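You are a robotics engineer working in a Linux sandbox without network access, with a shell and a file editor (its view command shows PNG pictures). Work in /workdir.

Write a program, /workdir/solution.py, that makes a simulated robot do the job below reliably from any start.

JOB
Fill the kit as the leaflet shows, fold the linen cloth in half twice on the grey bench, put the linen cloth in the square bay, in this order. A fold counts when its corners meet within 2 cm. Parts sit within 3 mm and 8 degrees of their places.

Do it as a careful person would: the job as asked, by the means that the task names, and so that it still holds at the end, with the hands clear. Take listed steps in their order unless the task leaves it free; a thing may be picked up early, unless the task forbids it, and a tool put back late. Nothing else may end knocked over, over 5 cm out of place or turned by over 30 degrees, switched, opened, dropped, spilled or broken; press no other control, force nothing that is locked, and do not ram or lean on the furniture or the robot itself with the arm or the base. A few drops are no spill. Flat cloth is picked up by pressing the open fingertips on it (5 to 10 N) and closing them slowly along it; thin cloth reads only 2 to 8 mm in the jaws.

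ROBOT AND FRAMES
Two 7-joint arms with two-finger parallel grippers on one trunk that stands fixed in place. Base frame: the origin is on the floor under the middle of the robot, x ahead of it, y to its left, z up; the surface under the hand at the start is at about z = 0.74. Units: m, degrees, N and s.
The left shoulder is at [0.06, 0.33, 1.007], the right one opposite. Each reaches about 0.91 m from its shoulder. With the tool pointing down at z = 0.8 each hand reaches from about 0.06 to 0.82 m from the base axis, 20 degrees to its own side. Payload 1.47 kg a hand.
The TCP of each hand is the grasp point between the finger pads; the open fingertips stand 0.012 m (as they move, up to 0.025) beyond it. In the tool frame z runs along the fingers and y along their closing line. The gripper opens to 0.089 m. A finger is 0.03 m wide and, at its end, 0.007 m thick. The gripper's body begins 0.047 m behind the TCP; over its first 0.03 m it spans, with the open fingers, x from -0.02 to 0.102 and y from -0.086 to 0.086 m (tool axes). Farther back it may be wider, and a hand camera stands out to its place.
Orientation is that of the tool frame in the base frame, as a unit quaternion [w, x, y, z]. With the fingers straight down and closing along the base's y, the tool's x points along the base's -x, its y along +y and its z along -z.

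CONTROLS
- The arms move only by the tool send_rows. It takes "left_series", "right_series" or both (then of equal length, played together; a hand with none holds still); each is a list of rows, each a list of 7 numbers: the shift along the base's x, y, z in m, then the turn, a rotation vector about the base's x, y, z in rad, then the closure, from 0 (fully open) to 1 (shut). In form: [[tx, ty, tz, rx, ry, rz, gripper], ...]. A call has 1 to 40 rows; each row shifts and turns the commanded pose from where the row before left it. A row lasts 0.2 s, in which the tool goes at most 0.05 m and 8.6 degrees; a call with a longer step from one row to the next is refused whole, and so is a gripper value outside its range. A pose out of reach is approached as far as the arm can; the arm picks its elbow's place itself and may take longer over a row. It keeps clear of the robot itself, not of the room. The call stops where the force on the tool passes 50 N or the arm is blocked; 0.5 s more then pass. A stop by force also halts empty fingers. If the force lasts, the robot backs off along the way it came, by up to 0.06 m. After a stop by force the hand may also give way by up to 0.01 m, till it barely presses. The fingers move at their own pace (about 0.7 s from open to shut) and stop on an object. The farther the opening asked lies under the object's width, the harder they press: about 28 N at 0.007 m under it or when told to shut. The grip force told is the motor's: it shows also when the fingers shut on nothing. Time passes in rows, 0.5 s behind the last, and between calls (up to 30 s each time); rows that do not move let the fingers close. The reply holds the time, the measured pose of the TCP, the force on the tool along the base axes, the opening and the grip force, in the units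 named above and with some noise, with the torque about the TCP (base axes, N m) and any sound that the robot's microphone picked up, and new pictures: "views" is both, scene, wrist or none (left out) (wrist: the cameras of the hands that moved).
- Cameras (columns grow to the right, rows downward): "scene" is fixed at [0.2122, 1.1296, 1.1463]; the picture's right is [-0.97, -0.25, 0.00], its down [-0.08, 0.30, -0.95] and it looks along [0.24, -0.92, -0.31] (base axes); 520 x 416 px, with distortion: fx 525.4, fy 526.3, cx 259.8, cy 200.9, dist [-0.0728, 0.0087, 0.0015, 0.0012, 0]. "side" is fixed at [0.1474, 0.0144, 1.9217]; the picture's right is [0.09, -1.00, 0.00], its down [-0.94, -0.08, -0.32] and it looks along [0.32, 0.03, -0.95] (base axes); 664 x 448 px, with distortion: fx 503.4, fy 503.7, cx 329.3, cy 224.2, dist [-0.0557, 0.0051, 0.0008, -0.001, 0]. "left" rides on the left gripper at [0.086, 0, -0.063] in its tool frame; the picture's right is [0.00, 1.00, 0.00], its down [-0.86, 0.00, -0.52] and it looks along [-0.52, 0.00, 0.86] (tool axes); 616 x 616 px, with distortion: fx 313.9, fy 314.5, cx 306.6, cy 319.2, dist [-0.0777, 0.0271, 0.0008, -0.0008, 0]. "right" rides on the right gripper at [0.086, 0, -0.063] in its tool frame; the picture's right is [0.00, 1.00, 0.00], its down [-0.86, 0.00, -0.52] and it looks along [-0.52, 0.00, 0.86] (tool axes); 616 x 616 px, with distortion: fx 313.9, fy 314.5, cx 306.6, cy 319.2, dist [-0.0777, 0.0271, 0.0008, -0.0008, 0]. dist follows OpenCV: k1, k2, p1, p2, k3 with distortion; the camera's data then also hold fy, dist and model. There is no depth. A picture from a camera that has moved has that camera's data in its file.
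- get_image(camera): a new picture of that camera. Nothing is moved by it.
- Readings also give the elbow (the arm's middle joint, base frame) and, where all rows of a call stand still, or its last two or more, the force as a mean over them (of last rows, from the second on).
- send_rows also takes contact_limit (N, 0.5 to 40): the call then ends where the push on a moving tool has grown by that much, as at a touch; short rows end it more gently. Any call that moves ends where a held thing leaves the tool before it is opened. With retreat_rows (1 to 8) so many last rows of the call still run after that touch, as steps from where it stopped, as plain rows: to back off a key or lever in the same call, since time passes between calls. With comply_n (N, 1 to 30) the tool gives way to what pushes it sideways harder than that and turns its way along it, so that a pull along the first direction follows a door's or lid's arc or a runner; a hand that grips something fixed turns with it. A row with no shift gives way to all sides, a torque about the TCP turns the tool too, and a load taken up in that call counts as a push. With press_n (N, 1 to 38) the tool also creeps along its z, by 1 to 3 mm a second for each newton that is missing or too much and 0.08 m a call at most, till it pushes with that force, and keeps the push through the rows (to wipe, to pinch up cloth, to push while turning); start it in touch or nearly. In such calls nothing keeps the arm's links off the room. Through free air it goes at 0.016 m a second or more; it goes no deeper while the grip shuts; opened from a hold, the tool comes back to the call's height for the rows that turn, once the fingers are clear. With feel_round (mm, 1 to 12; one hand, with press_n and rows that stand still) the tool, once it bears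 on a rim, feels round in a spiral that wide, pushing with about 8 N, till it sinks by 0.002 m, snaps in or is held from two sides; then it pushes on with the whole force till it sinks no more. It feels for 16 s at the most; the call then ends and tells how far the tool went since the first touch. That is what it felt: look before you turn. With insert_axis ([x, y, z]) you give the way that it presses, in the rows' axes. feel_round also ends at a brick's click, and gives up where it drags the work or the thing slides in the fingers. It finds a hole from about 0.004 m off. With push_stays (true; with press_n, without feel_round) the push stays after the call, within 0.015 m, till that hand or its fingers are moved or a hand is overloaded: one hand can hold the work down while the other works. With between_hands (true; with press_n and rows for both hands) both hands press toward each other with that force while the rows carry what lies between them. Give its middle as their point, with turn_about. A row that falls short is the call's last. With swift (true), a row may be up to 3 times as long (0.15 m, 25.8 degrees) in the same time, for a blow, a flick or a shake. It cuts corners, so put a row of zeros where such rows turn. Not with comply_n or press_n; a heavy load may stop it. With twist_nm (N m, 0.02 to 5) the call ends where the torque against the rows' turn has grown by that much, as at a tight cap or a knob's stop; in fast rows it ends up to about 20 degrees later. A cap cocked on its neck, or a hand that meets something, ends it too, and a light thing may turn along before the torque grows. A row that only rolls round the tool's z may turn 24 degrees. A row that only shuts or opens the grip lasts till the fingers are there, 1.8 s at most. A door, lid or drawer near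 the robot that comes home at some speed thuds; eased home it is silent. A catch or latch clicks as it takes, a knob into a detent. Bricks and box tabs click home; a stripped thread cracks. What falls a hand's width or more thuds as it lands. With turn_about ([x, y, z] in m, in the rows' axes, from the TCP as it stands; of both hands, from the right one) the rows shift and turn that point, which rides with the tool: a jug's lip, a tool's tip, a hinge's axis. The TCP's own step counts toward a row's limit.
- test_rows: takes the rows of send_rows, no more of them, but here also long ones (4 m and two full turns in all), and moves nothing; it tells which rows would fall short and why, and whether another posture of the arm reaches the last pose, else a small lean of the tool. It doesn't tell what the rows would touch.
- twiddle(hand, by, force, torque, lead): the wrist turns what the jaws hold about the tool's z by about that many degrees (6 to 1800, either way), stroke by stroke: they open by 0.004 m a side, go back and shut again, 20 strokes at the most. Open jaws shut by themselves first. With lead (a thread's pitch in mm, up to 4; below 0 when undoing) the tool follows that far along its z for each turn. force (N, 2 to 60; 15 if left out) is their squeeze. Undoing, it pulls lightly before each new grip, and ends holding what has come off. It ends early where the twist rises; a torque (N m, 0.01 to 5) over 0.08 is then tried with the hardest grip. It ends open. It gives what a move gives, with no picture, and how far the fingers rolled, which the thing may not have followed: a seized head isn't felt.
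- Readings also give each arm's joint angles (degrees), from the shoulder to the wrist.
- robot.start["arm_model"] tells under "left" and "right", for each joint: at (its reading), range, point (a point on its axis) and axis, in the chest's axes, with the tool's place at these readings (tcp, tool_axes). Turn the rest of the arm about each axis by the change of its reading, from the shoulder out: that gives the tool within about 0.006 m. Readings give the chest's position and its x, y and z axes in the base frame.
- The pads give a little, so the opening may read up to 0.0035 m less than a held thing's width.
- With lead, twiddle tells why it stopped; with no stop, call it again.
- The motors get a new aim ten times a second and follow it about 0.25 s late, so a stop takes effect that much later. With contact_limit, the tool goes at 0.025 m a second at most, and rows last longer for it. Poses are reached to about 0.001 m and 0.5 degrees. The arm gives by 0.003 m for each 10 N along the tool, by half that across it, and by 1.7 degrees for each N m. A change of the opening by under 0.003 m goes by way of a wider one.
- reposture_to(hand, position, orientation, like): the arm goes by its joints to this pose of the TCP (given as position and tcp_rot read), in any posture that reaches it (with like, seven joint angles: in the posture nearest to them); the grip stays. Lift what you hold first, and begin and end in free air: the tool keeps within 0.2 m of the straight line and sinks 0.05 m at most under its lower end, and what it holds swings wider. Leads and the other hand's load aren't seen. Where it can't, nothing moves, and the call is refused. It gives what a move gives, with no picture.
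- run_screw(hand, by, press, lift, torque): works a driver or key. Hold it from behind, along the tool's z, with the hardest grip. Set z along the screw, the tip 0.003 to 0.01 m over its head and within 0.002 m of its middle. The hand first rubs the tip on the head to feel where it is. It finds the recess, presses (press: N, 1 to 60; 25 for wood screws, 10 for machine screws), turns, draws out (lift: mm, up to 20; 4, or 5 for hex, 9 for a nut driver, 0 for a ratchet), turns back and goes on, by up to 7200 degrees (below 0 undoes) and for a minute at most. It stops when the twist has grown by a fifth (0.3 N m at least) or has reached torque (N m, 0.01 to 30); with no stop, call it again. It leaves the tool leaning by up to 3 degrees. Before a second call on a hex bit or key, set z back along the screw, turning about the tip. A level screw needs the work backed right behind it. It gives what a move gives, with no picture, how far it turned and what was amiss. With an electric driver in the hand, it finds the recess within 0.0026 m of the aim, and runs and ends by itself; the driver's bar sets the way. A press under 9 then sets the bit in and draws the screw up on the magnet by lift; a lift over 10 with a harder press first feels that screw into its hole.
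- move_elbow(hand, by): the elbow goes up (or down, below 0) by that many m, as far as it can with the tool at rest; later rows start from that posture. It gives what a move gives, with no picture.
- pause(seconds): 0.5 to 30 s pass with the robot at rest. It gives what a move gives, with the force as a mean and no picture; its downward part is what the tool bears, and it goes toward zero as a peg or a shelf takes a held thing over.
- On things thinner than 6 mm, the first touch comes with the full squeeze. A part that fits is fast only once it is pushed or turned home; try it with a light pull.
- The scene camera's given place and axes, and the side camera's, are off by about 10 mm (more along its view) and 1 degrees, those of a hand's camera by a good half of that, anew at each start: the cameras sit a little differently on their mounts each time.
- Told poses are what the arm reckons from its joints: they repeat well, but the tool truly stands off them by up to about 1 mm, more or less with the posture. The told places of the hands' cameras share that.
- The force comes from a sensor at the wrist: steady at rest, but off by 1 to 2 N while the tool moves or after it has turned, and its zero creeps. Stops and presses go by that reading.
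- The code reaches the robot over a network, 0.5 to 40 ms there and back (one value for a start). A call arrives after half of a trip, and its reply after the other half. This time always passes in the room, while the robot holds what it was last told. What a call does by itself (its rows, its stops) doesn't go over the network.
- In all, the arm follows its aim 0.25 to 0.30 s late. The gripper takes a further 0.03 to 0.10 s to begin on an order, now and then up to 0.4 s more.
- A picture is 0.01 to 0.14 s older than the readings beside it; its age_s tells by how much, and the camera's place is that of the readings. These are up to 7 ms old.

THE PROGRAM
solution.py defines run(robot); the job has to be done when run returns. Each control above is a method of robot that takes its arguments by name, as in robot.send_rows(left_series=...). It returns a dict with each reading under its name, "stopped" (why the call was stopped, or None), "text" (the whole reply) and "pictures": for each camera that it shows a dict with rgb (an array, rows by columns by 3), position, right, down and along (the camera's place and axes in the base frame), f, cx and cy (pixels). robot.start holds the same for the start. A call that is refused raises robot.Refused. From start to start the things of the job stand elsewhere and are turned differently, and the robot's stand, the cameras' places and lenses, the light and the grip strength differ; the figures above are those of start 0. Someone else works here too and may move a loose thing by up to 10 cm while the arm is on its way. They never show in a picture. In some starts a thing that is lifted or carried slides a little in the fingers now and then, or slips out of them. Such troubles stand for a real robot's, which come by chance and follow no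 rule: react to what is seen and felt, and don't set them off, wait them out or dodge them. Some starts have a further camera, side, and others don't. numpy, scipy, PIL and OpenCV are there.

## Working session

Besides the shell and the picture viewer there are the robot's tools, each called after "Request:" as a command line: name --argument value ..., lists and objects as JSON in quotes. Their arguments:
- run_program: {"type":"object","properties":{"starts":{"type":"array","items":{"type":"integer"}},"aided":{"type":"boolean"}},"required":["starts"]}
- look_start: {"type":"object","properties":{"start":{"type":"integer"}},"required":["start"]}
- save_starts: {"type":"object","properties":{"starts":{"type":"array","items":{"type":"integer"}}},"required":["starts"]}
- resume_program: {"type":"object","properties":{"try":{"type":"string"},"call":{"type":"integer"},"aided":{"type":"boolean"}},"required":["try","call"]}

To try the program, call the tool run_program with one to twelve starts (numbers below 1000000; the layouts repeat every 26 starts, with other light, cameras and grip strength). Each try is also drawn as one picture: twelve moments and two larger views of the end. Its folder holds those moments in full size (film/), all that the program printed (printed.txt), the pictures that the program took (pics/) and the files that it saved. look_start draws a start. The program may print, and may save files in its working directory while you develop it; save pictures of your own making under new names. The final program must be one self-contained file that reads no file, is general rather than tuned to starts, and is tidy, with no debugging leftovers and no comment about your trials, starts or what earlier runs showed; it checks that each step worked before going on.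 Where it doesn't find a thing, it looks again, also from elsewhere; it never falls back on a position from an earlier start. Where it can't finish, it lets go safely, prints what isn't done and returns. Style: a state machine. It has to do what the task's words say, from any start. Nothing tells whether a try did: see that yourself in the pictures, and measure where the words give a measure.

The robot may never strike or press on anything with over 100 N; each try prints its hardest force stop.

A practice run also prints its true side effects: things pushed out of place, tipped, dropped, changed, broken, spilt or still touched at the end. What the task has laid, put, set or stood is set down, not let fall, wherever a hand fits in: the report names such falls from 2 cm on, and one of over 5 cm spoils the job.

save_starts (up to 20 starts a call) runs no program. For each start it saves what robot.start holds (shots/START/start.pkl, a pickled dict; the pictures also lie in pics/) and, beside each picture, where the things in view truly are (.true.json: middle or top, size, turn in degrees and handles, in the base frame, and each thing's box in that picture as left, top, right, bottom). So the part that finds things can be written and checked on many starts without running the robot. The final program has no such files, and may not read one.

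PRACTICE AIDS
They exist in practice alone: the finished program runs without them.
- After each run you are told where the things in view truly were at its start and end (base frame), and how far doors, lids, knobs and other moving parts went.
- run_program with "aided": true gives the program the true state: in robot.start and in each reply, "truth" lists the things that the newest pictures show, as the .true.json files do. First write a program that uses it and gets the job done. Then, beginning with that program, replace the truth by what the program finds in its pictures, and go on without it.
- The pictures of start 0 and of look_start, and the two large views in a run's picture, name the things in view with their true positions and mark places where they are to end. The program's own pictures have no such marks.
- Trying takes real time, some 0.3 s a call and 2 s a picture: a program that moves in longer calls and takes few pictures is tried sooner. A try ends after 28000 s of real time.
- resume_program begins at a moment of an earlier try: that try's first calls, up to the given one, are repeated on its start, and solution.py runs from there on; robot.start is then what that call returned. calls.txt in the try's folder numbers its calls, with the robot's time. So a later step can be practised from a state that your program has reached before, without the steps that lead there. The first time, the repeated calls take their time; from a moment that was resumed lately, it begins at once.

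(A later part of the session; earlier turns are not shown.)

```bash
cd /workdir && wc -l src/*.py && cat src/i_folder.py
```

```text
    88 src/a_base.py
   285 src/b_motion.py
   107 src/c_camera.py
   232 src/d_kit.py
   241 src/e_parts.py
   158 src/f_plan.py
   184 src/g_filler.py
   245 src/h_cloth.py
   685 src/i_folder.py
   255 src/z_job.py
  2480 total
# --------------------------------------------------------------------------
# Handling the cloth
# --------------------------------------------------------------------------

HOLD_OPENING = 0.001
PINCH_FORCE = 7.0
EDGE_INSET = 0.012
HOVER = 0.08
LOOK_Z = 1.06
FREE_Z = 0.92
TRUNK_FRONT = 0.2
LEFT_STANDBY = (0.36, 0.2)
ATTITUDES = np.array(list(itertools.product((0, 180), range(-60, 61, 15), (0, 15, 30, 42, -15))))
CLOTH_AREAS = ((0.05, -0.38), (0.2, -0.3), (0.2, -0.5), (-0.05, -0.5), (-0.05, -0.28))
DOWNWARD = [0.0, 0.0, -1.0]

# Places to lay the cloth: how far from the bench's front and from the board, and what speaks against them.
BENCH_PLACES = ((0.022, 0.025, 0.0), (0.07, 0.025, 0.5), (0.12, 0.025, 1.0), (0.008, 0.01, 2.0))
STRIP_PLACES = ((0.07, 0.015, 0.0), (0.1, 0.015, 0.3), (0.125, 0.015, 0.6), (0.05, 0.008, 1.5))

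# A corner that has been pinched stays curled, which makes the open cloth look sheared by this much.
CURL = 0.004

# The strip is propped on the rim of the bay, so that a finger can get under its end.
OVERHANG = 0.011
PROP_RISE = vec(0.0, -0.012, 0.038)
PROPPED_LENGTH = 0.261
PROP_FOOT = -0.245

# The path of the lower pad's edge under that end: how far it is past the bay's wall and over the rim, and the opening.
BITE_PATH = ((-0.028, -0.0085, 0.034), (-0.004, -0.0085, 0.034), (-0.004, 0.0, 0.03), (0.004, 0.009, 0.005), (0.005, 0.01, 0.0))

# The packet is carried by an arch of this length; the rear pad's way into the bay: how far short of its end, how high.
ARCH_LENGTH = 0.055
BAY_PATH = ((0.12, 0.038), (0.03, 0.03), (0.012, 0.014), (0.0, 0.008))
BAY_END = (0.0, BAY_MIDDLE[1] + 0.022, FLOOR_Z)


def parked(hand, kit):
    """Where a hand waits out of the other's way."""
    place = vec(0.36, 0.5) if hand.side == "left" else kit.at(-0.03, -0.42, 0.0)[:2]
    return Way(vec(place, LOOK_Z), tool_frame(-180.0))


def holds_cloth(hand):
    return hand.closure > 0.98 and max(0.0006, 0.0003 + FULL_OPENING * (1.0 - hand.closure)) < hand.opening < 0.02


def nip_offset(frame):
    """From the TCP to the lowest edge of the shut fingertips."""
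    return frame @ vec(-0.015 * np.clip(frame[2, 0] / 0.17, -1.0, 1.0), 0.0, TIP_BEYOND_TCP)


def slanted(hand, point, inward, tilt):
    """The frame in which the fingers close along inward, and point that way by the tilt."""
    upright = min((tool_frame(bearing(inward) + side) for side in (90.0, -90.0)), key=lambda frame: abs(hand.roll(point, frame)))
    return turn(np.cross(inward, UP), tilt) @ upright


def nip_way(point, frame, **options):
    return Way(point - nip_offset(frame), frame, **options)


def pad_way(point, frame, side, opening, **options):
    """The waypoint that puts the edge of the pad on one side at a point."""
    pad = nip_offset(frame) + frame @ vec(0.0, np.sign(frame[:, 1] @ side) * opening / 2, tip_beyond(opening) - TIP_BEYOND_TCP)
    return Way(point - pad, frame, closure_for(opening), **options)


def pinning(point, level, opening, onward, rise, **options):
    """The waypoint that tilts a level frame so that one pad's edge is at a point, and the other lies onward and higher by the rise."""
    frame = turn(np.cross(onward, UP), np.degrees(rise / (opening + 0.007))) @ level
    return pad_way(point, frame, -onward, opening, **options)


@dataclass
class Pinch:
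    """Where a hand takes the cloth, and the way in which the ridge between its pads should run."""
    hand: Hand
    point: np.ndarray
    ridge: float
    opening: float
    flap: float = 0.0  # length of the cloth that it takes up ahead of the nip
    skim: float = 0.0  # how high the fingers pass over that flap once it is laid
    slack: float = 0.0  # by how much the ridge may run askew
    shift: object = 0.0  # how far the hand goes along the bench from there


@dataclass
class Course:
    """A way to draw hanging cloth out flat: the nips' path, with the fingers' tilt toward the trailing cloth."""
    path: np.ndarray
    tilts: np.ndarray
    back: np.ndarray
    ridge: float
    middle: np.ndarray
    opening: float
    cost: float = 0.0
    left_aside: object = 0.0  # how far the left nip keeps off the path


@dataclass(eq=False)
class Stance:
    """An attitude of a hand (its flip, how far it stands askew, its lean), and its waypoints at a row of places."""
    hand: Hand
    attitude: np.ndarray
    ways: list
    cost: float
    shift: object = 0.0

    def way(self, index, lift=0.0, **options):
        return Way(self.ways[index].position + self.shift + lift * UP, self.ways[index].frame, **options)

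    @cached_property
    def skeletons(self):
        return np.array([self.hand.skeleton(way.position, way.frame) for way in (self.ways[0], self.ways[-1])])


@dataclass
class Plan:
    """For each pinch, the hand's stance at it and along the course."""
    cost: float
    pinches: list = None
    course: Course = None
    takes: list = None
    carries: list = None


def crowding(stances):
    """What speaks against the arms standing so at one time."""
    gap = min((norm(one.skeletons[:, None] - other.skeletons[:, :, None]).min()
               for one, other in itertools.combinations(stances, 2)), default=1.0)
    return np.inf if gap < 0.12 else 3.0 * ramp(gap, 0.18, 0.12)


def trailing_path(length, run):
    """The path by which cloth that hangs this long is laid and dragged taut."""
    shares = np.array([1.0, 0.75, 0.5, 0.25, 0.1])
    return [(run + 0.02, length + 0.04, 40.0), *zip(run * shares, length * shares ** 0.8, 40.0 * shares)]


def combing_path(length, run):
    """Likewise for cloth that is lowered in front of the bench and drawn in over its edge."""
    return [(run, length + 0.06, 25.0), (run, 0.05, 25.0), (0.05, 0.025, 5.0)]


class Planner:
    """Finds how the hands can stand at the cloth and carry it."""

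    def __init__(self, scene):
        self.scene, self.kit, self.obstacles = scene, scene.kit, scene.obstacles()

    def has_room(self, stance, opening):
        gaps = np.array([self.scene.gaps(way.position, way.frame, opening, self.obstacles) for way in stance.ways])
        return np.all(gaps > (0.008, -0.003))

    def allows(self, hand, way):
        opening = FULL_OPENING * (1.0 - way.closure)
        gaps = np.array(self.scene.gaps(way.position, way.frame, opening, self.obstacles))
        return hand.can_take(way.position, way.frame, 0.005) and np.all(gaps > (0.008, -0.002))

    def are_apart(self, stances, opening):
        """Whether grippers that stand so keep clear of each other."""
        return all(self.scene.gaps(one.position, one.frame, opening, gripper_points(other.position, other.frame, opening))[0] > 0.015
                   for one, other in itertools.permutations([stance.way(0) for stance in stances], 2))

    def course(self, end, yaw, side, path, opening, depth, cost=0.0):
        """A course in the kit's frame; seen from the left hand toward the right one, the cloth trails left (1) or right (-1)."""
        path, back = np.array(path, float), side * heading(yaw + self.kit.yaw)
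        end = self.kit.to_base(end)
        return Course(end + path[:, :2] @ np.array([back, UP]), path[:, 2], back, yaw + self.kit.yaw - 90.0,
                      end + depth / 2 * back, opening, cost)

    def courses(self, depth, width, pinch, sides=(1, -1), yaws=(0, 12, 24, 36), places=BENCH_PLACES):
        """Ways to lay cloth of this size on the bench, each with a last stroke over the pinched flap."""
        length, finish = depth - pinch.flap, [(0.015, 0.01, 0.0), (0.0, 0.003, 0.0), (-pinch.opening, pinch.skim, 0.0)]
        for yaw, (ahead, aside, awkward), side in itertools.product(yaws, places, sides):
            half = abs(turn(UP, yaw)) @ vec(depth, width, 0.0) / 2
            middle = vec(BENCH_FRONT + ahead + half[0], BOARD_Y[0] - aside - half[1], BENCH_Z)
            end = middle + (pinch.flap - depth / 2) * side * heading(yaw)
            starts = [(trailing_path(length, length + trail), 0.5 + (0.15 - trail) / 0.04) for trail in (0.15, 0.11, 0.07)]
            if side < 0:
                to_edge = (2 * half[0] + ahead + 0.03) / heading(yaw)[0] - pinch.flap
                starts = [(combing_path(length, to_edge), 0.0), *starts[1:]]
            for start, cost in starts:
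                cost += yaw / 24.0 + awkward
                course = self.course(end, yaw, side, start + finish, pinch.opening, length - pinch.flap, cost)
                if course.path[:, 0].min() - abs(course.back[1]) * width / 2 > TRUNK_FRONT:
                    yield course

    def folding_courses(self, pinch, span):
        """Ways to lay the halves on each other on the bench, and then again with their left end on the rim."""
        for course in self.courses(CLOTH_SIDE / 2, CLOTH_SIDE, pinch, (-1,), (0,), STRIP_PLACES):
            left_nip = self.kit.from_base(course.middle)[1] + span / 2 + PROP_RISE[1]
            shift = (BAY_Y[0] + OVERHANG - EDGE_INSET - left_nip) * heading(self.kit.yaw + 90.0)
            propped = np.arange(2 * len(course.path) - 1) >= len(course.path) - 1
            yield replace(course, path=np.vstack([course.path[:-1], course.path + shift]), middle=course.middle + shift,
                          tilts=vec(course.tilts[:-1], course.tilts), left_aside=np.outer(propped, PROP_RISE))

    def stances(self, pinch, points, ridge, tilts):
        """The stances in which a hand reaches all the points, tilted as given, with its ridge running this way."""
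        hand = pinch.hand
        for attitude in ATTITUDES[abs(ATTITUDES[:, 1]) <= pinch.slack]:
            flip, askew, lean = attitude
            frames = tilts @ tool_frame(ridge + flip + askew, lean)
            ways = [nip_way(point, frame) for point, frame in zip(points, frames)]
            margin = min(hand.reach_margin(way.position, way.frame) for way in ways)
            if margin > 0.008 and all(hand.can_take(way.position, way.frame) for way in ways):
                yield Stance(hand, attitude, ways, (askew / 40.0) ** 2 + (lean / 40.0) ** 2 + ramp(margin, 0.03, 0.0))

    def takes(self, pinches):
        """The best ways for the hands to stand at their pinches at one time with their costs, a few for each way to face."""
        options = [[stance for stance in self.stances(pinch, (pinch.point, pinch.point + HOVER * UP, pinch.point + pinch.shift),
                                                      pinch.ridge, [np.eye(3)] * 3)
                    if self.has_room(stance, pinch.opening)] for pinch in pinches]
        pairings = [(sum(stance.cost for stance in stances) + crowding(stances), stances) for stances in itertools.product(*options)]
        chosen, counts = [], Counter()
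        for cost, stances in sorted(pairings, key=lambda pairing: pairing[0]):
            flips = tuple(stance.attitude[0] for stance in stances)
            if cost < np.inf and counts[flips] < 15 and self.are_apart(stances, pinches[0].opening):
                counts[flips] += 1
                chosen.append((cost, stances))
        return chosen

    def plan(self, pinches, span, courses, sag=0.0):
        """The best way to lay the cloth by pinches that are held this far apart, and at first closer by the sag."""
        def strain(take, carry):
            flipped, askew, lean = carry.attitude - take.attitude
            return np.inf if flipped else carry.cost + (askew / 25.0) ** 2 + (lean / 20.0) ** 2

        @lru_cache(maxsize=None)
        def best_carry(take, carries, opening):
            for carry in sorted(carries, key=lambda carry: strain(take, carry)):
                rolls = [take.hand.roll(stance.ways[0].position, stance.ways[0].frame) for stance in (take, carry)]
                if strain(take, carry) < best.cost and abs(rolls[1] - rolls[0]) < 170.0 and has_room(carry, opening):
                    return strain(take, carry), carry
            return np.inf, None

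        choices, best, has_room = self.takes(pinches), Plan(np.inf), lru_cache(maxsize=None)(self.has_room)
        for course in sorted(courses, key=lambda course: course.cost):
            if not choices or course.cost + choices[0][0] > best.cost:
                break
            tilts = np.array([turn(np.cross(course.back, UP), tilt) for tilt in course.tilts])
            half = span / 2 * heading(course.ridge)
            options = [tuple(self.stances(pinch, path, course.ridge, tilts))
                       for pinch, path in zip(pinches, (course.path - half + course.left_aside, course.path + half))]
            for stance in options[-1]:
                stance.shift = -sag * heading(course.ridge)
            for cost, takes in choices:
                costs, carries = zip(*(best_carry(*pair, course.opening) for pair in zip(takes, options)))
                cost += course.cost + sum(costs)
                if cost < best.cost and crowding(carries) < np.inf and self.are_apart(carries, course.opening):
                    best = Plan(cost, pinches, course, takes, carries)
        return best


class Folder:
    """The steps by which the hands open, fold and carry the cloth."""

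    def __init__(self, rig, scene):
        self.rig, self.kit, self.planner = rig, scene.kit, Planner(scene)
        self.cloth, self.areas = None, itertools.cycle(CLOTH_AREAS)
        self.last_seen = self.kit.at(*next(self.areas), BENCH_Z)
        self.back, self.last_nip, self.doubted = heading(0.0), np.zeros(3), False
        self.empty_bay = self.view_of_bay()

    # ---- Moves

    def hands_at_work(self):
        left, right = self.rig.left, self.rig.right
        return [left, right] if self.kit.from_base(left.position)[1] < KIT_Y[1] else [right]

    def rise(self, hand, closure=None):
        hand.move(Way(vec(hand.position[:2], max(hand.position[2], FREE_Z)), closure=closure))

    def approach(self, pinches, stances):
        """Bring the fingers over their pinches; the left arm, which may reach under the right one, is never the higher."""
        for pinch, stance in zip(pinches[::-1], stances[::-1]):
            hand = pinch.hand
            self.rise(hand, closure_for(pinch.opening))
            high = hand.within_reach(stance.way(0, FREE_Z - stance.ways[0].position[2]), 0.008)
            if hand is self.rig.right:
                hand.travel(high)
            else:
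                hand.travel(Way(vec(LEFT_STANDBY, LOOK_Z), tool_frame(-200.0)))
                hand.move(high)
        self.rig.together({stance.hand: [stance.way(0, HOVER)] for stance in stances})

    def withdraw_left(self):
        left, right = self.rig.left, self.rig.right
        if left in self.hands_at_work():
            homeward = 0.04 * heading(bearing(left.shoulder - left.position))
            with suppress(Trouble):
                self.rig.together({left: [Way(left.position + 0.04 * UP + homeward)], right: [Way(right.position + 0.06 * UP)]})
< truncated lines 307-446 >
...  self.last_seen = self.on_free_bench(middle, 0.28)
            for shift in ((self.last_seen - middle) * (1, 1, 0), vec(-0.05, 0.0, BENCH_Z + 0.06 - middle[2])):
                with suppress(Trouble):
                    self.rig.together({hand: [hand.within_reach(Way(hand.position + shift, hand.frame, step=0.01), 0.005)]
                                       for hand in hands}, contact_limit=8.0)
        self.rig.together({hand: [Way(closure=min(hand.closure, closure_for(0.035)), rows=3), Way(rows=2)] for hand in hands})
        lift = max(0.0, FREE_Z - 0.04 - min(hand.position[2] for hand in hands))
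        with suppress(Trouble):
            self.rig.together({hand: [Way(hand.position + lift * UP, step=0.02)] for hand in hands})
        self.withdraw_left()

    # ---- Looks

    def on_surface(self, point, thickness=0.0):
        return vec(point[:2], self.kit.surface(point) + thickness)

    def on_free_bench(self, point, margin):
        """The nearest place on the bench right of the kit that lies this far from its ends."""
        x, y, _ = self.kit.from_base(point)
        return self.kit.at(np.clip(x, BENCH_FRONT + margin / 2, 0.25), np.clip(y, BENCH_END + margin, BOARD_Y[0] - margin / 2), BENCH_Z)

    def look(self):
        """See the cloth from three sides; where it does not show, the next look goes elsewhere."""
        hand, yaws = self.rig.right, (-110.0, -180.0, -250.0)
        self.rise(hand, 0.0)
        for _ in range(3):
            views, place, self.last_seen = [], self.on_free_bench(self.last_seen, 0.15), self.kit.at(*next(self.areas), BENCH_Z)
            for yaw in yaws if hand.roll(hand.position, hand.frame) > 0 else yaws[::-1]:
                hand.travel(hand.within_reach(viewpoint(place, 0.32, yaw, 15.0, 12.0)))
                views.append(hand.look())
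            self.cloth = Cloth(views, self.kit)
            self.last_seen = self.cloth.map.middle
            if norm(self.on_free_bench(self.last_seen, 0.15) - place) < 0.09:
                return
        raise Trouble("the cloth lies at the edge of the pictures")

    @property
    def box(self):
        return self.cloth.map.box(self.back)

    def worst_corner(self):
        """If the cloth is about spread out: the gap at the corner that lies farthest off its place, that place, and the way to it."""
        cloth, box = self.cloth.map, self.box
        if cloth.area < 0.78 * CLOTH_SIDE ** 2 or max(box.depth, box.width) > CLOTH_SIDE + 0.03:
            return np.inf, None, None
        places = cloth.quadrangle(box)
        for ends, starts in (([2, 3], [1, 0]), ([1, 2], [0, 3])):
            sides = places[ends] - places[starts]
            if ends == [2, 3] or box.width < CLOTH_SIDE - 0.015:
                places[ends] = places[starts] + unit(sides) * np.maximum(norm(sides), CLOTH_SIDE + 0.004)[:, None]
        place = max(places, key=cloth.gap)
        nearest = cloth.outline[norm(cloth.outline - place).argmin()]
        return cloth.gap(place), place, unit(unit(place - nearest) + 0.3 * unit(place - box.middle))

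    def is_open(self):
        cloth, box = self.cloth.map, self.box
        return (cloth.area > 0.915 * CLOTH_SIDE ** 2 and cloth.lies_flat(box, CLOTH_SIDE, CLOTH_SIDE, 0.03, 0.89)
                and max(map(cloth.gap, cloth.quadrangle(box))) < 0.018 and self.worst_corner()[0] < 0.03)

    def skew(self):
        """How far the open cloth's shear is off, and the ends of the diagonal that is too short."""
        tips = self.cloth.map.tips(self.cloth.map.box(heading(180.0)))
        aside = (tips[2:].mean(0) - tips[:2].mean(0)) @ unit(tips[1] - tips[0]) - CURL
        return abs(aside), tips[int(aside > 0.0)::2]

    def strip(self):
        """If the cloth lies folded once with an end over the bay: its middle line, from the bay's wall to its far end."""
        outward, spread = heading(self.kit.yaw - 90.0), self.kit.from_base(self.cloth.map.outline)[:, 1]
        if spread.max() < BOARD_Y[0] or spread.min() > PROP_FOOT - 0.1:
            return None
        part = self.cloth.map.right_of(PROP_FOOT)
        box = part.box(outward)
        if not part.lies_flat(box, box.depth, CLOTH_SIDE / 2, 0.025, 0.88):
            return None
        far, cut = part.quadrangle(box).reshape(2, 2, 3).mean(1)
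        wall = far + (cut - far) * (BAY_Y[0] - self.kit.from_base(far)[1]) / ((far - cut) @ outward)
        fits = 0.0 < PROPPED_LENGTH - norm(far - wall) < 0.035 and abs(self.kit.from_base(wall)[0]) < BAY_X[1] - 0.025
        return (wall, far) if fits else None

    def is_folded_twice(self, slack, share):
        return self.cloth.map.lies_flat(self.box, CLOTH_SIDE / 2, CLOTH_SIDE / 2, slack, share)

    def view_of_bay(self):
        hand = self.rig.right
        self.rise(hand, 0.0)
        hand.travel(hand.within_reach(viewpoint(self.kit.at(*BAY_MIDDLE, FLOOR_Z), 0.25, -150.0, 10.0, 12.0)))
        return hand.look()

    def look_into_bay(self):
        self.cloth = None
        return ClothMap.of_bay(self.view_of_bay(), self.empty_bay, self.kit)

    def is_stowed(self, packet):
        """Whether the cloth in the bay lies within it and is still folded."""
        places = self.kit.from_base(packet.outline)[:, :2]
        return np.all(abs(places - BAY_MIDDLE) < BAY_X[1] + 0.014) and np.ptp(places[:, 1]) < CLOTH_SIDE / 2 + 0.025

    # ---- Opening

    def corner_pinch(self, hand, corner, other):
        """The pinch at a corner, for lifting the edge that leads to another one."""
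        edge = int(other.striped < 0.4) if corner.striped > 0.4 else int(np.argmax(corner.edges @ (other.tip - corner.tip)))
        along, across = corner.edges[edge], corner.edges[1 - edge]
        ridge = bearing(along if hand is self.rig.left else -along)
        return Pinch(hand, self.on_surface(corner.tip + 0.017 * along + 0.014 * across), ridge, 0.035, 0.03, 0.0035, 45.0)

    def edge_pinches(self, least_merit):
        """Pinches at pairs of corners that may end one edge, the likeliest first; the edge that was last held counts for less."""
        pairs = [(edge_merit(*pair), pair) for pair in itertools.combinations(self.cloth.corners[:8], 2)
                 if 0.09 < norm(pair[0].tip - pair[1].tip) < CLOTH_SIDE + 0.015]
        pairs += [(0.7 * pair[0].score * pair[1].score, pair) for pair in self.cloth.map.hems()]
        pairs = [(merit * (0.25 if norm((pair[0].tip + pair[1].tip) / 2 - self.last_nip) < 0.06 else 1.0), pair) for merit, pair in pairs]
        pairs.sort(key=lambda entry: -entry[0])
        ends = [sorted(pair, key=lambda corner: norm(corner.tip - self.rig.left.shoulder))
                for merit, pair in pairs[:3] if merit > max(least_merit, 0.6 * pairs[0][0])]
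        return [[self.corner_pinch(self.rig.left, left, right), self.corner_pinch(self.rig.right, right, left)] for left, right in ends]

    def plan_opening(self, pinches):
        return self.planner.plan(pinches, 0.235, self.planner.courses(CLOTH_SIDE, CLOTH_SIDE, pinches[0]), 0.05)

    def open(self, plan):
        """Lift the cloth by two corners, part the hands until the edge between them is taut, and lay it."""
        carry = plan.carries[1]
        self.pinch(plan)
        self.lift(plan, contact_limit=20.0)
        carry.shift = 0.0
        carry.hand.move(carry.way(0, step=0.0015), contact_limit=4.0)
        carry.shift = carry.hand.position - carry.way(0).position
        self.draw(plan)
        self.release(plan)

    def draw_near(self, pinch):
        """Slide the corner of a pinch toward the left hand."""
        corner = min(self.cloth.corners, key=lambda corner: norm(corner.tip - pinch.point))
        point = corner.tip + 0.035 * corner.inward
        toward = self.kit.at(BENCH_FRONT + 0.06, BOARD_Y[0] - 0.06, BENCH_Z) - vec(point[:2], BENCH_Z)
        self.slide([(self.rig.right, point, min(0.06, norm(toward)) * unit(toward))])

    def drape(self, point, ridge):
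        """Lift the cloth by one point and draw it out lengthwise, so that other corners come to lie free."""
        pinch = Pinch(self.rig.right, self.on_surface(point), ridge, 0.035, 0.03, 0.0035, 60.0)
        courses = list(self.planner.courses(1.38 * CLOTH_SIDE, CLOTH_SIDE, pinch))
        plan = min((self.planner.plan([replace(pinch, ridge=ridge + flip)], 0.0, courses) for flip in (0.0, 180.0)),
                   key=lambda plan: plan.cost)
        for step in (self.pinch, self.lift, self.draw, self.release):
            step(plan)

    def drape_by_corner(self):
        """Drape the cloth by a clear-cut corner that lies far from its middle or, if it lies slim, far from its long axis."""
        cloth, box = self.cloth, self.box
        weights = np.array([box.back * (box.depth < 2.2 * box.width), box.across * (box.width < 2.2 * box.depth)])
        corner = max(cloth.corners, key=lambda corner: corner.score * norm(weights @ (corner.tip - box.middle)) ** 2, default=None)
        if corner is None:
            self.drape(cloth.map.middle, 0.0)
        else:
            self.drape(corner.tip + 0.022 * corner.inward, bearing(corner.inward) + 90.0)

    # ---- Folding

    def flatten(self):
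        """Iron the worst corner toward its place, from behind where a flap that lies on top would end."""
        gap, place, outward = self.worst_corner()
        behind = max(0.065, 2.0 * gap + 0.022)
        self.iron_on_bench(place + 0.008 * unit(self.box.middle - place) - behind * outward, outward, min(behind, 0.084), 0.0007)

    def square(self):
        """Stretch the shorter diagonal of the open cloth, by more than it lacks since it springs back."""
        skew, ends = self.skew()
        stretch = min(0.04, skew + 0.009)
        left, right = sorted(ends, key=lambda corner: norm(corner - self.rig.left.shoulder))
        self.slide([(hand, corner - 0.05 * outward, stretch / 2 * outward) for hand, corner, outward in
                    ((self.rig.left, left, unit(left - right)), (self.rig.right, right, unit(right - left)))])

    def fold_once(self):
        """Lift the open cloth by its middle line and lay it with the near half on top."""
        box, points = self.box, []
        for end in (-1.0, 1.0):
            local = (self.cloth.map.outline - box.at(0.0, end)) @ np.array([box.back, end * box.across]).T
            back = np.median(local[(local[:, 0] > 0.05) & (abs(local[:, 1] + 0.03) < 0.015), 0]) - CLOTH_SIDE / 2
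            across = np.median(local[(abs(local[:, 0] - back) < 0.02) & (local[:, 1] > -0.05), 1]) - EDGE_INSET
            points.append(box.at(0.0, end) + back * box.back + across * end * box.across)
        left, right = sorted(points, key=lambda point: norm(point - self.rig.left.shoulder))
        pinches = [Pinch(hand, point, bearing(right - left), 0.04, 0.02) for hand, point in ((self.rig.left, left), (self.rig.right, right))]
        span = norm(right - left)
        plan = self.planner.plan(pinches, span, self.planner.folding_courses(pinches[0], span))
        self.pinch(plan)
        for first, last in ((0, len(plan.course.path) // 2), (len(plan.course.path) // 2, -1)):
            self.lift(plan, first)
            self.draw(plan, first, last)
        self.release(plan)

    def fold_twice(self):
        """Take the strip by the end that overhangs, and turn that over onto the other end like a page."""
        hand, (wall, far) = self.rig.right, self.strip()
        along, overhang = unit(far - wall), PROPPED_LENGTH - norm(far - wall)
        self.bite(vec(wall[:2], RIM_Z), along)
        start, end = hand.position + nip_offset(hand.frame), far - (0.011 + overhang / 2) * along + 0.0015 * self.back + 0.012 * UP
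        first_tilt, ways = angle_between(hand.frame[:, 2], -UP), []
        for share in np.linspace(0.0, 1.0, 9)[1:]:
            cosine, sine, _ = heading(180.0 * share)
            point = start + (1.0 - cosine) / 2 * (end - start) + 0.083 * sine * UP
            ways.append(nip_way(point, slanted(hand, wall, along, first_tilt * (1.0 - share) - 20.0 * share), step=0.01))
        self.back, self.last_seen = along, far - CLOTH_SIDE / 4 * along
        hand.move(*ways, Way(rows=2))
        self.check_held(hand)
        self.slip_off(0.04)

    def smooth(self):
        """Iron the packet toward its loose corners."""
        corner = min(self.cloth.map.tips(self.box)[:2], key=lambda tip: tip[0])
        outward = unit(corner - self.box.middle)
        self.iron_on_bench(corner - 0.06 * outward, outward, 0.052, 0.002)

    def grip_crease(self):
        """Pin the packet behind its crease and push the crease up to an arch against the pin; gives the pin, frame and way onward."""
        hand, box, widest = self.rig.right, self.box, ARCH_LENGTH + 0.008
        point = self.cloth.map.quadrangle(box)[2:].mean(0) + ARCH_LENGTH * box.back + 0.004 * UP
        level, onward = slanted(hand, point, box.back, 0.0), -box.back
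        down = pinning(point, level, widest, onward, -0.0012, step=0.005)
        if not self.planner.allows(hand, down):
            raise Trouble("the hand cannot get at the crease")
        self.reach_for(down, point)
        point += self.pin(down)
        for opening in np.linspace(widest, 0.0, 7)[1:-1]:
            hand.move(pinning(point, level, opening, onward, -0.0012, rows=3))
        hand.move(Way(pinning(point, level, 0.004, onward, -0.0012).position, closure=closure_for(HOLD_OPENING)), Way(rows=2))
        return point, level, onward

    def free_crease(self, point, level, onward):
        """Open the fingers with the rear one pressed down, so that the layers behind it stay as they lie; then iron the arch."""
        hand = self.rig.right
        point = point + self.pin(replace(pinning(point, level, 0.006, onward, -0.0012), closure=None))
        for opening in np.linspace(0.006, ARCH_LENGTH + 0.008, 5)[1:]:
            hand.move(pinning(point, level, opening, onward, -0.0012, rows=3))
        hand.move(Way(hand.position + 0.015 * UP, step=0.004), Way(hand.position + 0.06 * UP, step=0.01))
        self.iron(point - 0.02 * onward + 0.006 * UP, level, 0.055, onward, 0.002)

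    def stow(self):
        """Draw the packet into the bay by its crease."""
        hand, end, inward = self.rig.right, self.kit.at(*BAY_END), heading(self.kit.yaw + 90.0)
        point, level, onward = self.grip_crease()
        if not 0.003 < hand.opening < 0.018:
            self.free_crease(point + 0.003 * UP, level, onward)
            raise Trouble("the fingers did not get all layers")
        squared = turn(UP, bearing(inward) - bearing(onward)) @ level
        ways = [pinning(point + 0.05 * UP + 0.04 * onward, level, 0.006, onward, -0.0012, step=0.005),
                *(pinning(end - short * inward + height * UP, squared, 0.006, inward, -0.0012, step=0.008) for short, height in BAY_PATH)]
        hand.move(*(replace(way, closure=None) for way in ways), Way(rows=2))
        self.check_held(hand)
        self.free_crease(end + BAY_PATH[-1][1] * UP, squared, inward)
```

```bash
cd /workdir && cat src/z_job.py && cat dev/m0.py dev/m1.py dev/m3.py dev/devlib.py mk.sh
```

```text
# --------------------------------------------------------------------------
# The job
# --------------------------------------------------------------------------

# For each hand: places (x, y, yaw) from which to look for the kit, and views (y on the kit, yaw) to calibrate by.
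OVERLOOKS = {"left": ((0.42, 0.2, -200.0), (0.40, 0.05, -230.0), (0.45, 0.3, -160.0)),
             "right": ((0.45, 0.05, -150.0), (0.42, 0.15, -130.0), (0.45, -0.05, -170.0))}
CALIBRATION_LOOKS = {"left": ((0.15, -110.0), (0.02, -190.0), (0.16, -200.0), (0.09, -290.0)),
                     "right": ((0.09, -50.0), (0.09, -130.0), (0.09, -210.0))}


class State(Enum):
    SIGHT_RIGHT = auto()
    SIGHT_LEFT = auto()
    NEXT_PART = auto()
    SEARCH_PARTS = auto()
    INSPECT_PART = auto()
    PICK_PART = auto()
    PUT_PART = auto()
    RECOVER_PART = auto()
    CHECK_KIT = auto()
    FIND_CLOTH = auto()
    OPEN_CLOTH = auto()
    DRAPE_CLOTH = auto()
    FLATTEN_CLOTH = auto()
    SQUARE_CLOTH = auto()
    FOLD_ONCE = auto()
    FOLD_TWICE = auto()
    SMOOTH_CLOTH = auto()
    STOW_CLOTH = auto()
    CHECK_BAY = auto()
    RECOVER_CLOTH = auto()
    GIVE_UP = auto()
    END = auto()


# For each state: how often it may be entered (for each part), and what follows trouble in it.
RULES = {
    State.SIGHT_RIGHT: (6, State.SIGHT_RIGHT),
    State.SIGHT_LEFT: (6, State.SIGHT_LEFT),
    State.NEXT_PART: (99, State.RECOVER_PART),
    State.SEARCH_PARTS: (14, State.RECOVER_PART),
    State.INSPECT_PART: (12, State.RECOVER_PART),
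    State.PICK_PART: (10, State.RECOVER_PART),
    State.PUT_PART: (10, State.RECOVER_PART),
    State.RECOVER_PART: (20, State.RECOVER_PART),
    State.CHECK_KIT: (8, State.RECOVER_PART),
    State.FIND_CLOTH: (80, State.CHECK_BAY),
    State.OPEN_CLOTH: (30, State.RECOVER_CLOTH),
    State.DRAPE_CLOTH: (15, State.RECOVER_CLOTH),
    State.FLATTEN_CLOTH: (30, State.RECOVER_CLOTH),
    State.SQUARE_CLOTH: (20, State.RECOVER_CLOTH),
    State.FOLD_ONCE: (10, State.RECOVER_CLOTH),
    State.FOLD_TWICE: (12, State.RECOVER_CLOTH),
    State.SMOOTH_CLOTH: (10, State.RECOVER_CLOTH),
    State.STOW_CLOTH: (10, State.RECOVER_CLOTH),
    State.CHECK_BAY: (15, State.RECOVER_CLOTH),
    State.RECOVER_CLOTH: (25, State.RECOVER_CLOTH),
    State.GIVE_UP: (1, State.END),
}


class Job:
    """The state machine: each state is the method of its name and returns the next state."""

    def __init__(self, robot):
        self.rig = Rig(robot)
        self.filler = self.folder = self.part = None
        self.folds, self.stowed, self.kit_touched, self.failed = 0, False, True, None
        self.visits, self.tries, self.state = Counter(), Counter(), State.SIGHT_RIGHT

    def run(self):
        while self.state is not State.END:
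            self.visits[self.state, self.part] += 1
            if self.visit > RULES[self.state][0]:
                self.state = State.GIVE_UP
            try:
                self.state = getattr(self, self.state.name.lower())()
            except Trouble as trouble:
                print(f"{self.state.name}: {trouble}")
                self.failed, self.state = self.state, RULES[self.state][1]

    @property
    def visit(self):
        return self.visits[self.state, self.part]

    def sight(self, hand):
        """Find the kit with a hand's camera, and calibrate that on the empty pockets."""
        x, y, yaw = OVERLOOKS[hand.side][(self.visit - 1) % 3]
        hand.travel(Way(vec(x, y, LOOK_Z), tool_frame(yaw, 12.0)))
        views = [hand.look()]
        score, kit, _ = match_pockets(views[0], LEAFLET, (x, y), 0.3)
        if score < 0.55:
            raise Trouble("the kit does not show")
        for y, yaw in CALIBRATION_LOOKS[hand.side]:
            hand.move(hand.within_reach(viewpoint(kit.at(0.0, y, RIM_Z), 0.25, yaw, 25.0)))
            views.append(hand.look())
        kit, hand.mount_error = calibrate(views, kit.at(0.0, 0.09, 0.0))
        hand.colour_cast = colour_cast(views, kit)
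        return kit

    def sight_right(self):
        self.rig.left.travel(parked(self.rig.left, None))
        kit = self.sight(self.rig.right)
        self.rig.right.travel(parked(self.rig.right, kit))
        return State.SIGHT_LEFT

    def sight_left(self):
        self.filler = Filler(self.rig.left, Scene(self.rig, self.sight(self.rig.left)))
        return State.NEXT_PART

    def next_part(self):
        placements = self.filler.scene.placements
        self.part = next((part for part in LEAFLET if part not in self.filler.seated), None)
        if self.part is None:
            return State.CHECK_KIT
        placement = placements.get(self.part)
        if placement is None or (len(placements) < len(LEAFLET) and self.visits[State.SEARCH_PARTS, self.part] < 3):
            return State.SEARCH_PARTS
        plain = placement.tilt < 1.0 and placement.score > SURE_SCORE and not self.visits[State.PICK_PART, self.part]
        return State.PICK_PART if plain else State.INSPECT_PART

    def search_parts(self):
        self.filler.survey()
        return State.NEXT_PART

    def inspect_part(self):
        self.filler.inspect(self.part)
        return State.NEXT_PART if self.part in self.filler.seated else State.PICK_PART

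    def pick_part(self):
        self.kit_touched = True
        self.filler.pick(self.part)
        return State.PUT_PART

    def put_part(self):
        self.filler.put()
        return State.NEXT_PART

    def recover_part(self):
        filler = self.filler
        filler.rise()
        if filler.grip and not filler.holds():
            filler.grip, filler.lost_at = None, filler.hand.position
        if not filler.grip:
            return State.NEXT_PART
        if self.visits[State.PUT_PART, self.part] % 2 == 0:
            filler.target = filler.parking(self.part)
        return State.PUT_PART

    def check_kit(self):
        """Look the kit over; what is in doubt gets a close look, and that settles it."""
        if self.kit_touched:
            complete, self.kit_touched = self.filler.check_kit(), False
            if not complete:
                return State.NEXT_PART
        self.filler.go(parked(self.rig.left, self.filler.kit))
        if self.stowed:
            return State.END
        self.folder = self.folder or Folder(self.rig, self.filler.scene)
        return State.FIND_CLOTH

    def find_cloth(self):
        """See how the cloth lies, and take the last step that it is ready for and that has tries left."""
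        folder = self.folder
        folder.look()
        most_gap = 0.024 if self.tries else 0.017
        most_skew = 0.005 + 0.003 * self.tries[State.SQUARE_CLOTH]
        for state, most, is_ready in ((State.SMOOTH_CLOTH, 1, self.folds == 2 and folder.is_folded_twice(0.016, 0.9)),
                                      (State.STOW_CLOTH, 3, self.folds == 2 and folder.is_folded_twice(0.011, 0.935)),
                                      (State.FOLD_TWICE, 2, self.folds > 0 and folder.strip() is not None),
                                      (State.FLATTEN_CLOTH, 3, most_gap < folder.worst_corner()[0] < 0.06),
                                      (State.SQUARE_CLOTH, 3, folder.is_open() and folder.skew()[0] > most_skew),
                                      (State.FOLD_ONCE, 2, folder.is_open())):
            if is_ready and self.tries[state] < most:
                self.tries[state] += 1
                return state
        self.folds, self.tries = 0, Counter()
        return State.OPEN_CLOTH

    def open_cloth(self):
        """Open the cloth by its likeliest edge, or draw that nearer if it is out of reach or has just been missed.

        Every third time it takes a clear edge, or else a drape."""
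        strict, missed, self.failed = self.visit % 3 == 0, self.failed is State.OPEN_CLOTH, None
        options = self.folder.edge_pinches(0.3 if strict else 0.02)
        for pinches in () if missed else options:
            plan = self.folder.plan_opening(pinches)
            if plan.course is not None:
                self.folder.open(plan)
                return State.FIND_CLOTH
        if not options or (strict and not missed):
            return State.DRAPE_CLOTH
        self.folder.draw_near(options[0][0])
        return State.FIND_CLOTH

    def drape_cloth(self):
        self.folder.drape_by_corner()
        return State.FIND_CLOTH

    def flatten_cloth(self):
        self.folder.flatten()
        return State.FIND_CLOTH

    def square_cloth(self):
        self.folder.square()
        return State.FIND_CLOTH

    def fold_once(self):
        self.folder.fold_once()
        self.folds = 1
        return State.FIND_CLOTH

    def fold_twice(self):
        self.folder.fold_twice()
        self.folds = 2
        return State.FIND_CLOTH

    def smooth_cloth(self):
        self.folder.smooth()
        return State.FIND_CLOTH

    def stow_cloth(self):
        self.folder.stow()
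        return State.CHECK_BAY

    def check_bay(self):
        packet = self.folder.look_into_bay()
        self.stowed = self.folds == 2 and self.folder.is_stowed(packet)
        if not self.stowed:
            self.folds = 0
            self.folder.drape(packet.middle, 0.0)
            return State.FIND_CLOTH
        self.rig.right.travel(parked(self.rig.right, self.folder.kit))
        self.kit_touched = True
        return State.CHECK_KIT

    def recover_cloth(self):
        self.folder.let_go()
        return State.FIND_CLOTH

    def give_up(self):
        seated = self.filler.seated if self.filler else set()
        undone = [f"the {part.name} in its pocket" for part in LEAFLET if part not in seated]
        undone += ["the first fold", "the second fold"][self.folds:] + ["the cloth in the bay"] * (not self.stowed)
        print("Not done: " + (", ".join(undone) or "the last look at the kit"))
        if self.filler and self.filler.grip:
            self.filler.set_down()
        if self.folder and not self.stowed:
            self.folder.let_go()
        return State.END


def run(robot):
    Job(robot).run()
# cloth statistics
def mm(x): return np.round(np.asarray(x)*1000).astype(int).tolist()
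def ms(x): return ','.join(map(str,mm(x)))
def spread(C): return norm(C[:,None]-C).max()
def pplan(p,kit):
    d=lambda s:','.join(map(str,s.attitude.tolist())); c=p.course
    return 'none' if c is None else f"c{p.cost:.1f} b{bearing(c.back):.0f} "+' '.join(d(a)+'>'+d(b) for a,b in zip(p.takes,p.carries))
def wrapm(cls,name,before=None,after=None):
    f=getattr(cls,name)
    def g(self,*a,**k):
        if before: before(self,*a,**k)
        r=f(self,*a,**k)
        if after: after(self,r,*a,**k)
        return r
    setattr(cls,name,g)
def has(): return 'linen cloth' in TRUTH
def peek(h): return View(h.rig.note(h.rig.robot.get_image(camera=h.side))['pictures'][h.side],h)
def stack(back,z=0.741):
    C=own(); D=C-C.mean(0); return f'S{spread(C)*1000:.0f} b {ms(D@back)} s {ms(D@np.cross(back,UP))} z {ms(C[:,2]-z)}'
def _looked(F,r):
    m=F.cloth.map; b=F.box; s=f'  a{m.area/CLOTH_SIDE**2:.2f} {b.depth*1000:.0f}x{b.width*1000:.0f} f{m.area/b.depth/b.width:.2f}'
    if not has(): print(s); return
    C=own()
    if F.is_open():
        T=m.tips(b); I=[norm(C-t).argmin() for t in T]; sk=lambda P:(P[2:].mean(0)-P[:2].mean(0))@unit((P[1]-P[0])*(1,1,0))*1000
        print(s,''.join(map(str,I)),'skew %.0f true %.0f'%(sk(T),sk(C[I])),'z',ms(C[:,2]-0.741))
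    elif 0.38<m.area/CLOTH_SIDE**2<0.6 and b.depth<0.17:
        o=np.argsort(C@b.across); P=[sorted(o[:2]),sorted(o[2:])]
        print(s,'STRIP',' '.join(f'{i}{j} al {mm((C[i]-C[j])@b.across)} bk {mm((C[i]-C[j])@b.back)}' for i,j in P),'z',ms(C[:,2]-0.741))
    elif spread(C)<0.08: print(s,'PACKET',stack(b.back))
    else: print(s)
wrapm(Folder,'look',after=_looked)
def _draw(F,p,first=0,**k):
    if not first: print(f'   c{p.cost:.1f} b{bearing(p.course.back):.0f} jaw',' '.join(f'{q.hand.opening*1000:.1f}' for q in p.pinches))
wrapm(Folder,'lift',before=_draw)
def _drw(F,p,*a):
    if TAG[0]=='open_cloth': print('   span',mm(0.235-norm(p.carries[1].shift)),'jaw',' '.join(f'{q.hand.opening*1000:.1f}' for q in p.pinches))
wrapm(Folder,'draw',before=_drw)
def _bit(F,r,edge,inward): print(f'   bite {F.rig.right.opening*1000:.1f} at',ms(F.kit.from_base(edge)[:2]),f'dir {bearing(inward):.0f} len',mm(norm(np.subtract(*F.strip()))))
wrapm(Folder,'bite',after=_bit)
def _ch(F,*hands):
    if not all(holds_cloth(h) for h in hands): print('   jaw',' '.join(f'{h.opening*1000:.1f}' for h in hands),f'z{hands[0].position[2]:.2f}')
wrapm(Folder,'check_held',before=_ch)
def _po(F,p,pinches):
    if has(): C=own(); print('   try',' '.join(f'c{norm(C-q.point).argmin()}:{norm(C-q.point).min()*1000:.0f}' for q in pinches),'' if p.course else 'none')
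wrapm(Folder,'plan_opening',after=_po)
def _st(F,r,packet):
    b=packet.box(heading(F.kit.yaw)); P=F.kit.from_base(packet.outline)[:,:2]-BAY_MIDDLE
    s=f'  bay {r} {ms(np.ptp(P,axis=0))} {ms(P.min(0))} {ms(P.max(0))}'
    if has(): s+=f" FINAL {stack(heading(-90),FLOOR_Z)} at {ms((F.kit.from_base(own().mean(0))[:2]-BAY_MIDDLE))}"
    print(s)
wrapm(Folder,'is_stowed',after=_st)
QUIET=('next_part','put_part','find_cloth','sight_left','sight_right','check_bay')
def spy(job):
    for st in State:
        n=st.name.lower()
        if hasattr(job,n):
            def wrapf(f,n):
                def g():
                    TAG[0]=n+(' '+job.part.name if job.part else '')
                    if n not in QUIET: print(round(job.rig.state['t']),TAG[0])
                    return f()
                return g
            setattr(job,n,wrapf(getattr(job,n),n))
def main(robot,prepare=None):
    np.set_printoptions(precision=1)
    job=Job(robot); job.rig.note(robot.start)
    if prepare: prepare(job)
    spy(job)
    try: job.run(); print('END',round(job.rig.state['t']),'elbow-wall',mm(ELB[0]-job.folder.kit.at(0,BENCH_END,0)[1]) if job.folder else '')
    except Exception:
        import traceback; print(traceback.format_exc()[-900:])
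    finally: dump()
def cloth_only(job,most=14):
    def sr():
        job.rig.left.travel(parked(job.rig.left,None)); kit=job.sight(job.rig.right); sc=Scene(job.rig,kit)
        print('CAL',repr((kit.middle.round(5).tolist(),round(float(kit.yaw),3),job.rig.right.mount_error.round(5).tolist(),job.rig.right.colour_cast.round(3).tolist())))
        for p in LEAFLET: sc.placements[p]=standing(p,kit.at(*p.pocket,SEAT_Z))
        job.folder=Folder(job.rig,sc); return State.FIND_CLOTH
    job.sight_right=sr; job.check_kit=lambda: State.END
    RULES[State.FIND_CLOTH]=(most,RULES[State.FIND_CLOTH][1])
ELB=[9.0]
wrapm(Rig,'note',after=lambda s,r,*a: ELB.__setitem__(0,min(ELB[0],s.state['right_elbow'][1])))
_mv=Hand.move
def mv(h,*w,**k):
    r=_mv(h,*w,**k)
    if TAG[0]=='stow_cloth' and (len(w)>2 or (len(w)==2 and h.closure>0.98)): peek(h); print(f'   {h.opening*1000:.1f}',stack(heading(-90),0.741 if h.position[1]<JOB[0].folder.kit.middle[1]-0.2 else 0.758))
    return r
Hand.move=mv; JOB=[]
def prep(job):
    JOB.append(job); cloth_only(job,9)
    cb0=job.check_bay
    def cb():
        if job.folds==2: job.folder.is_stowed(job.folder.look_into_bay())
        return State.END
    job.check_bay=cb; job.give_up=lambda: State.END
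    for s,n in ((State.FOLD_ONCE,1),(State.FOLD_TWICE,2),(State.STOW_CLOTH,1),(State.OPEN_CLOTH,4),(State.DRAPE_CLOTH,1)): RULES[s]=(n,RULES[s][1])
    for n in ('open_cloth','drape_cloth'):
        def w(f): return lambda: State.END if job.visits[State.FOLD_ONCE,None] else f()
        setattr(job,n,w(getattr(job,n)))
def run(robot): main(robot,prep)
def _ck(Fi,r):
    if 'class kit' not in TRUTH: print('  kit',r); return
    k=Kit(tr('class kit')[:2],TRUTH['class kit']['yaw']+90.0)
    E=np.array([[*(tr(p.name)-standing(p,k.at(*p.pocket,SEAT_Z)).middle)*1000,TRUTH[p.name]['tilt']] for p in LEAFLET])
    print('  KIT',r,'xy %.1f z %.1f tilt %.0f'%(norm(E[:,:2]).max(),abs(E[:,2]).max(),E[:,3].max()))
wrapm(Filler,'check_kit',after=_ck)
QUIET+=('pick_part','search_parts','inspect_part')
def prep(job):
    RULES[State.FIND_CLOTH]=(15,RULES[State.FIND_CLOTH][1])
    def sr(f):
        def g():
            r=f(); h=job.rig.right
            if job.folder and not job.visits[State.FIND_CLOTH,None]: kit=job.folder.kit; print('CAL',repr((kit.middle.round(5).tolist(),round(float(kit.yaw),3),h.mount_error.round(5).tolist(),h.colour_cast.round(3).tolist())))
            return r
        return g
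    job.check_kit=sr(job.check_kit)
    for s in (State.STOW_CLOTH,): RULES[s]=(2,RULES[s][1])
    cb0=job.check_bay
    def cb():
        if job.folds==2 and not job.folder.is_stowed(job.folder.look_into_bay()): return State.END
        return cb0()
    job.check_bay=cb
def run(robot): main(robot,prep)
# ---- development helpers ----
import pickle, time
np.set_printoptions(precision=4, suppress=True, linewidth=200)
TRUTH = {}
_note = Rig.note
def _note2(self, reply):
    for t in reply.get('truth') or []: TRUTH[t['name']] = t
    o = [l for l in reply['text'].split('\n') if not l.startswith(('left_', 'right_', 'chest', 't:', 'taken')) and 'joints allow' not in l and 'as much as was asked' not in l and 'stops so far' not in l and 'it sank and' not in l]
    if o: print('  !', reply.get('t'), o)
    return _note(self, reply)
Rig.note = _note2
LOG = []
_vinit = View.__init__
def _vinit2(self, picture, hand):
    _vinit(self, picture, hand)
    st = hand.rig.state
    if getattr(hand.rig, 'logging', True):
        pic = {k: v for k, v in picture.items() if k != 'rgb'}
        pic['png'] = cv2.imencode('.png', self.rgb)[1]
        LOG.append(dict(pic=pic, side=hand.side, tag=TAG[0], err=hand.mount_error.copy(), truth={t['name']: t for t in st.get('truth') or []},
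                        state={k: v for k, v in st.items() if k not in ('pictures', 'truth', 'text')}))
View.__init__ = _vinit2
TAG = ['']
def dump():
    pickle.dump(LOG, open('log.pkl', 'wb'))
def devrig(robot):
    rig = Rig(robot); rig.note(robot.start); return rig
def tr(name): return np.array(TRUTH[name]['centre'])
def own(tag=None, rig=None):
    c = TRUTH['linen cloth']
    if tag: print(tag, c['own_corners'], c['lies_open'], c['top_z'])
    return np.array(c['own_corners'])
def joints(h): print('  J', h.side, h.rig.state['t'], h.reading('joint angles'), 'elbow', h.reading('elbow'), 'err', np.round(h.measured()[0] - h.position, 4))
import builtins
_lines=[]
def print(*a,**k):
    import io; b=io.StringIO(); builtins.print(*a,file=b,**k); _lines.append(b.getvalue())
    open('dev.txt','w').write(''.join(_lines))
#!/bin/bash
cd /workdir; cat src/*.py dev/devlib.py "$@" > solution.py; python3 -m py_compile solution.py && date
```

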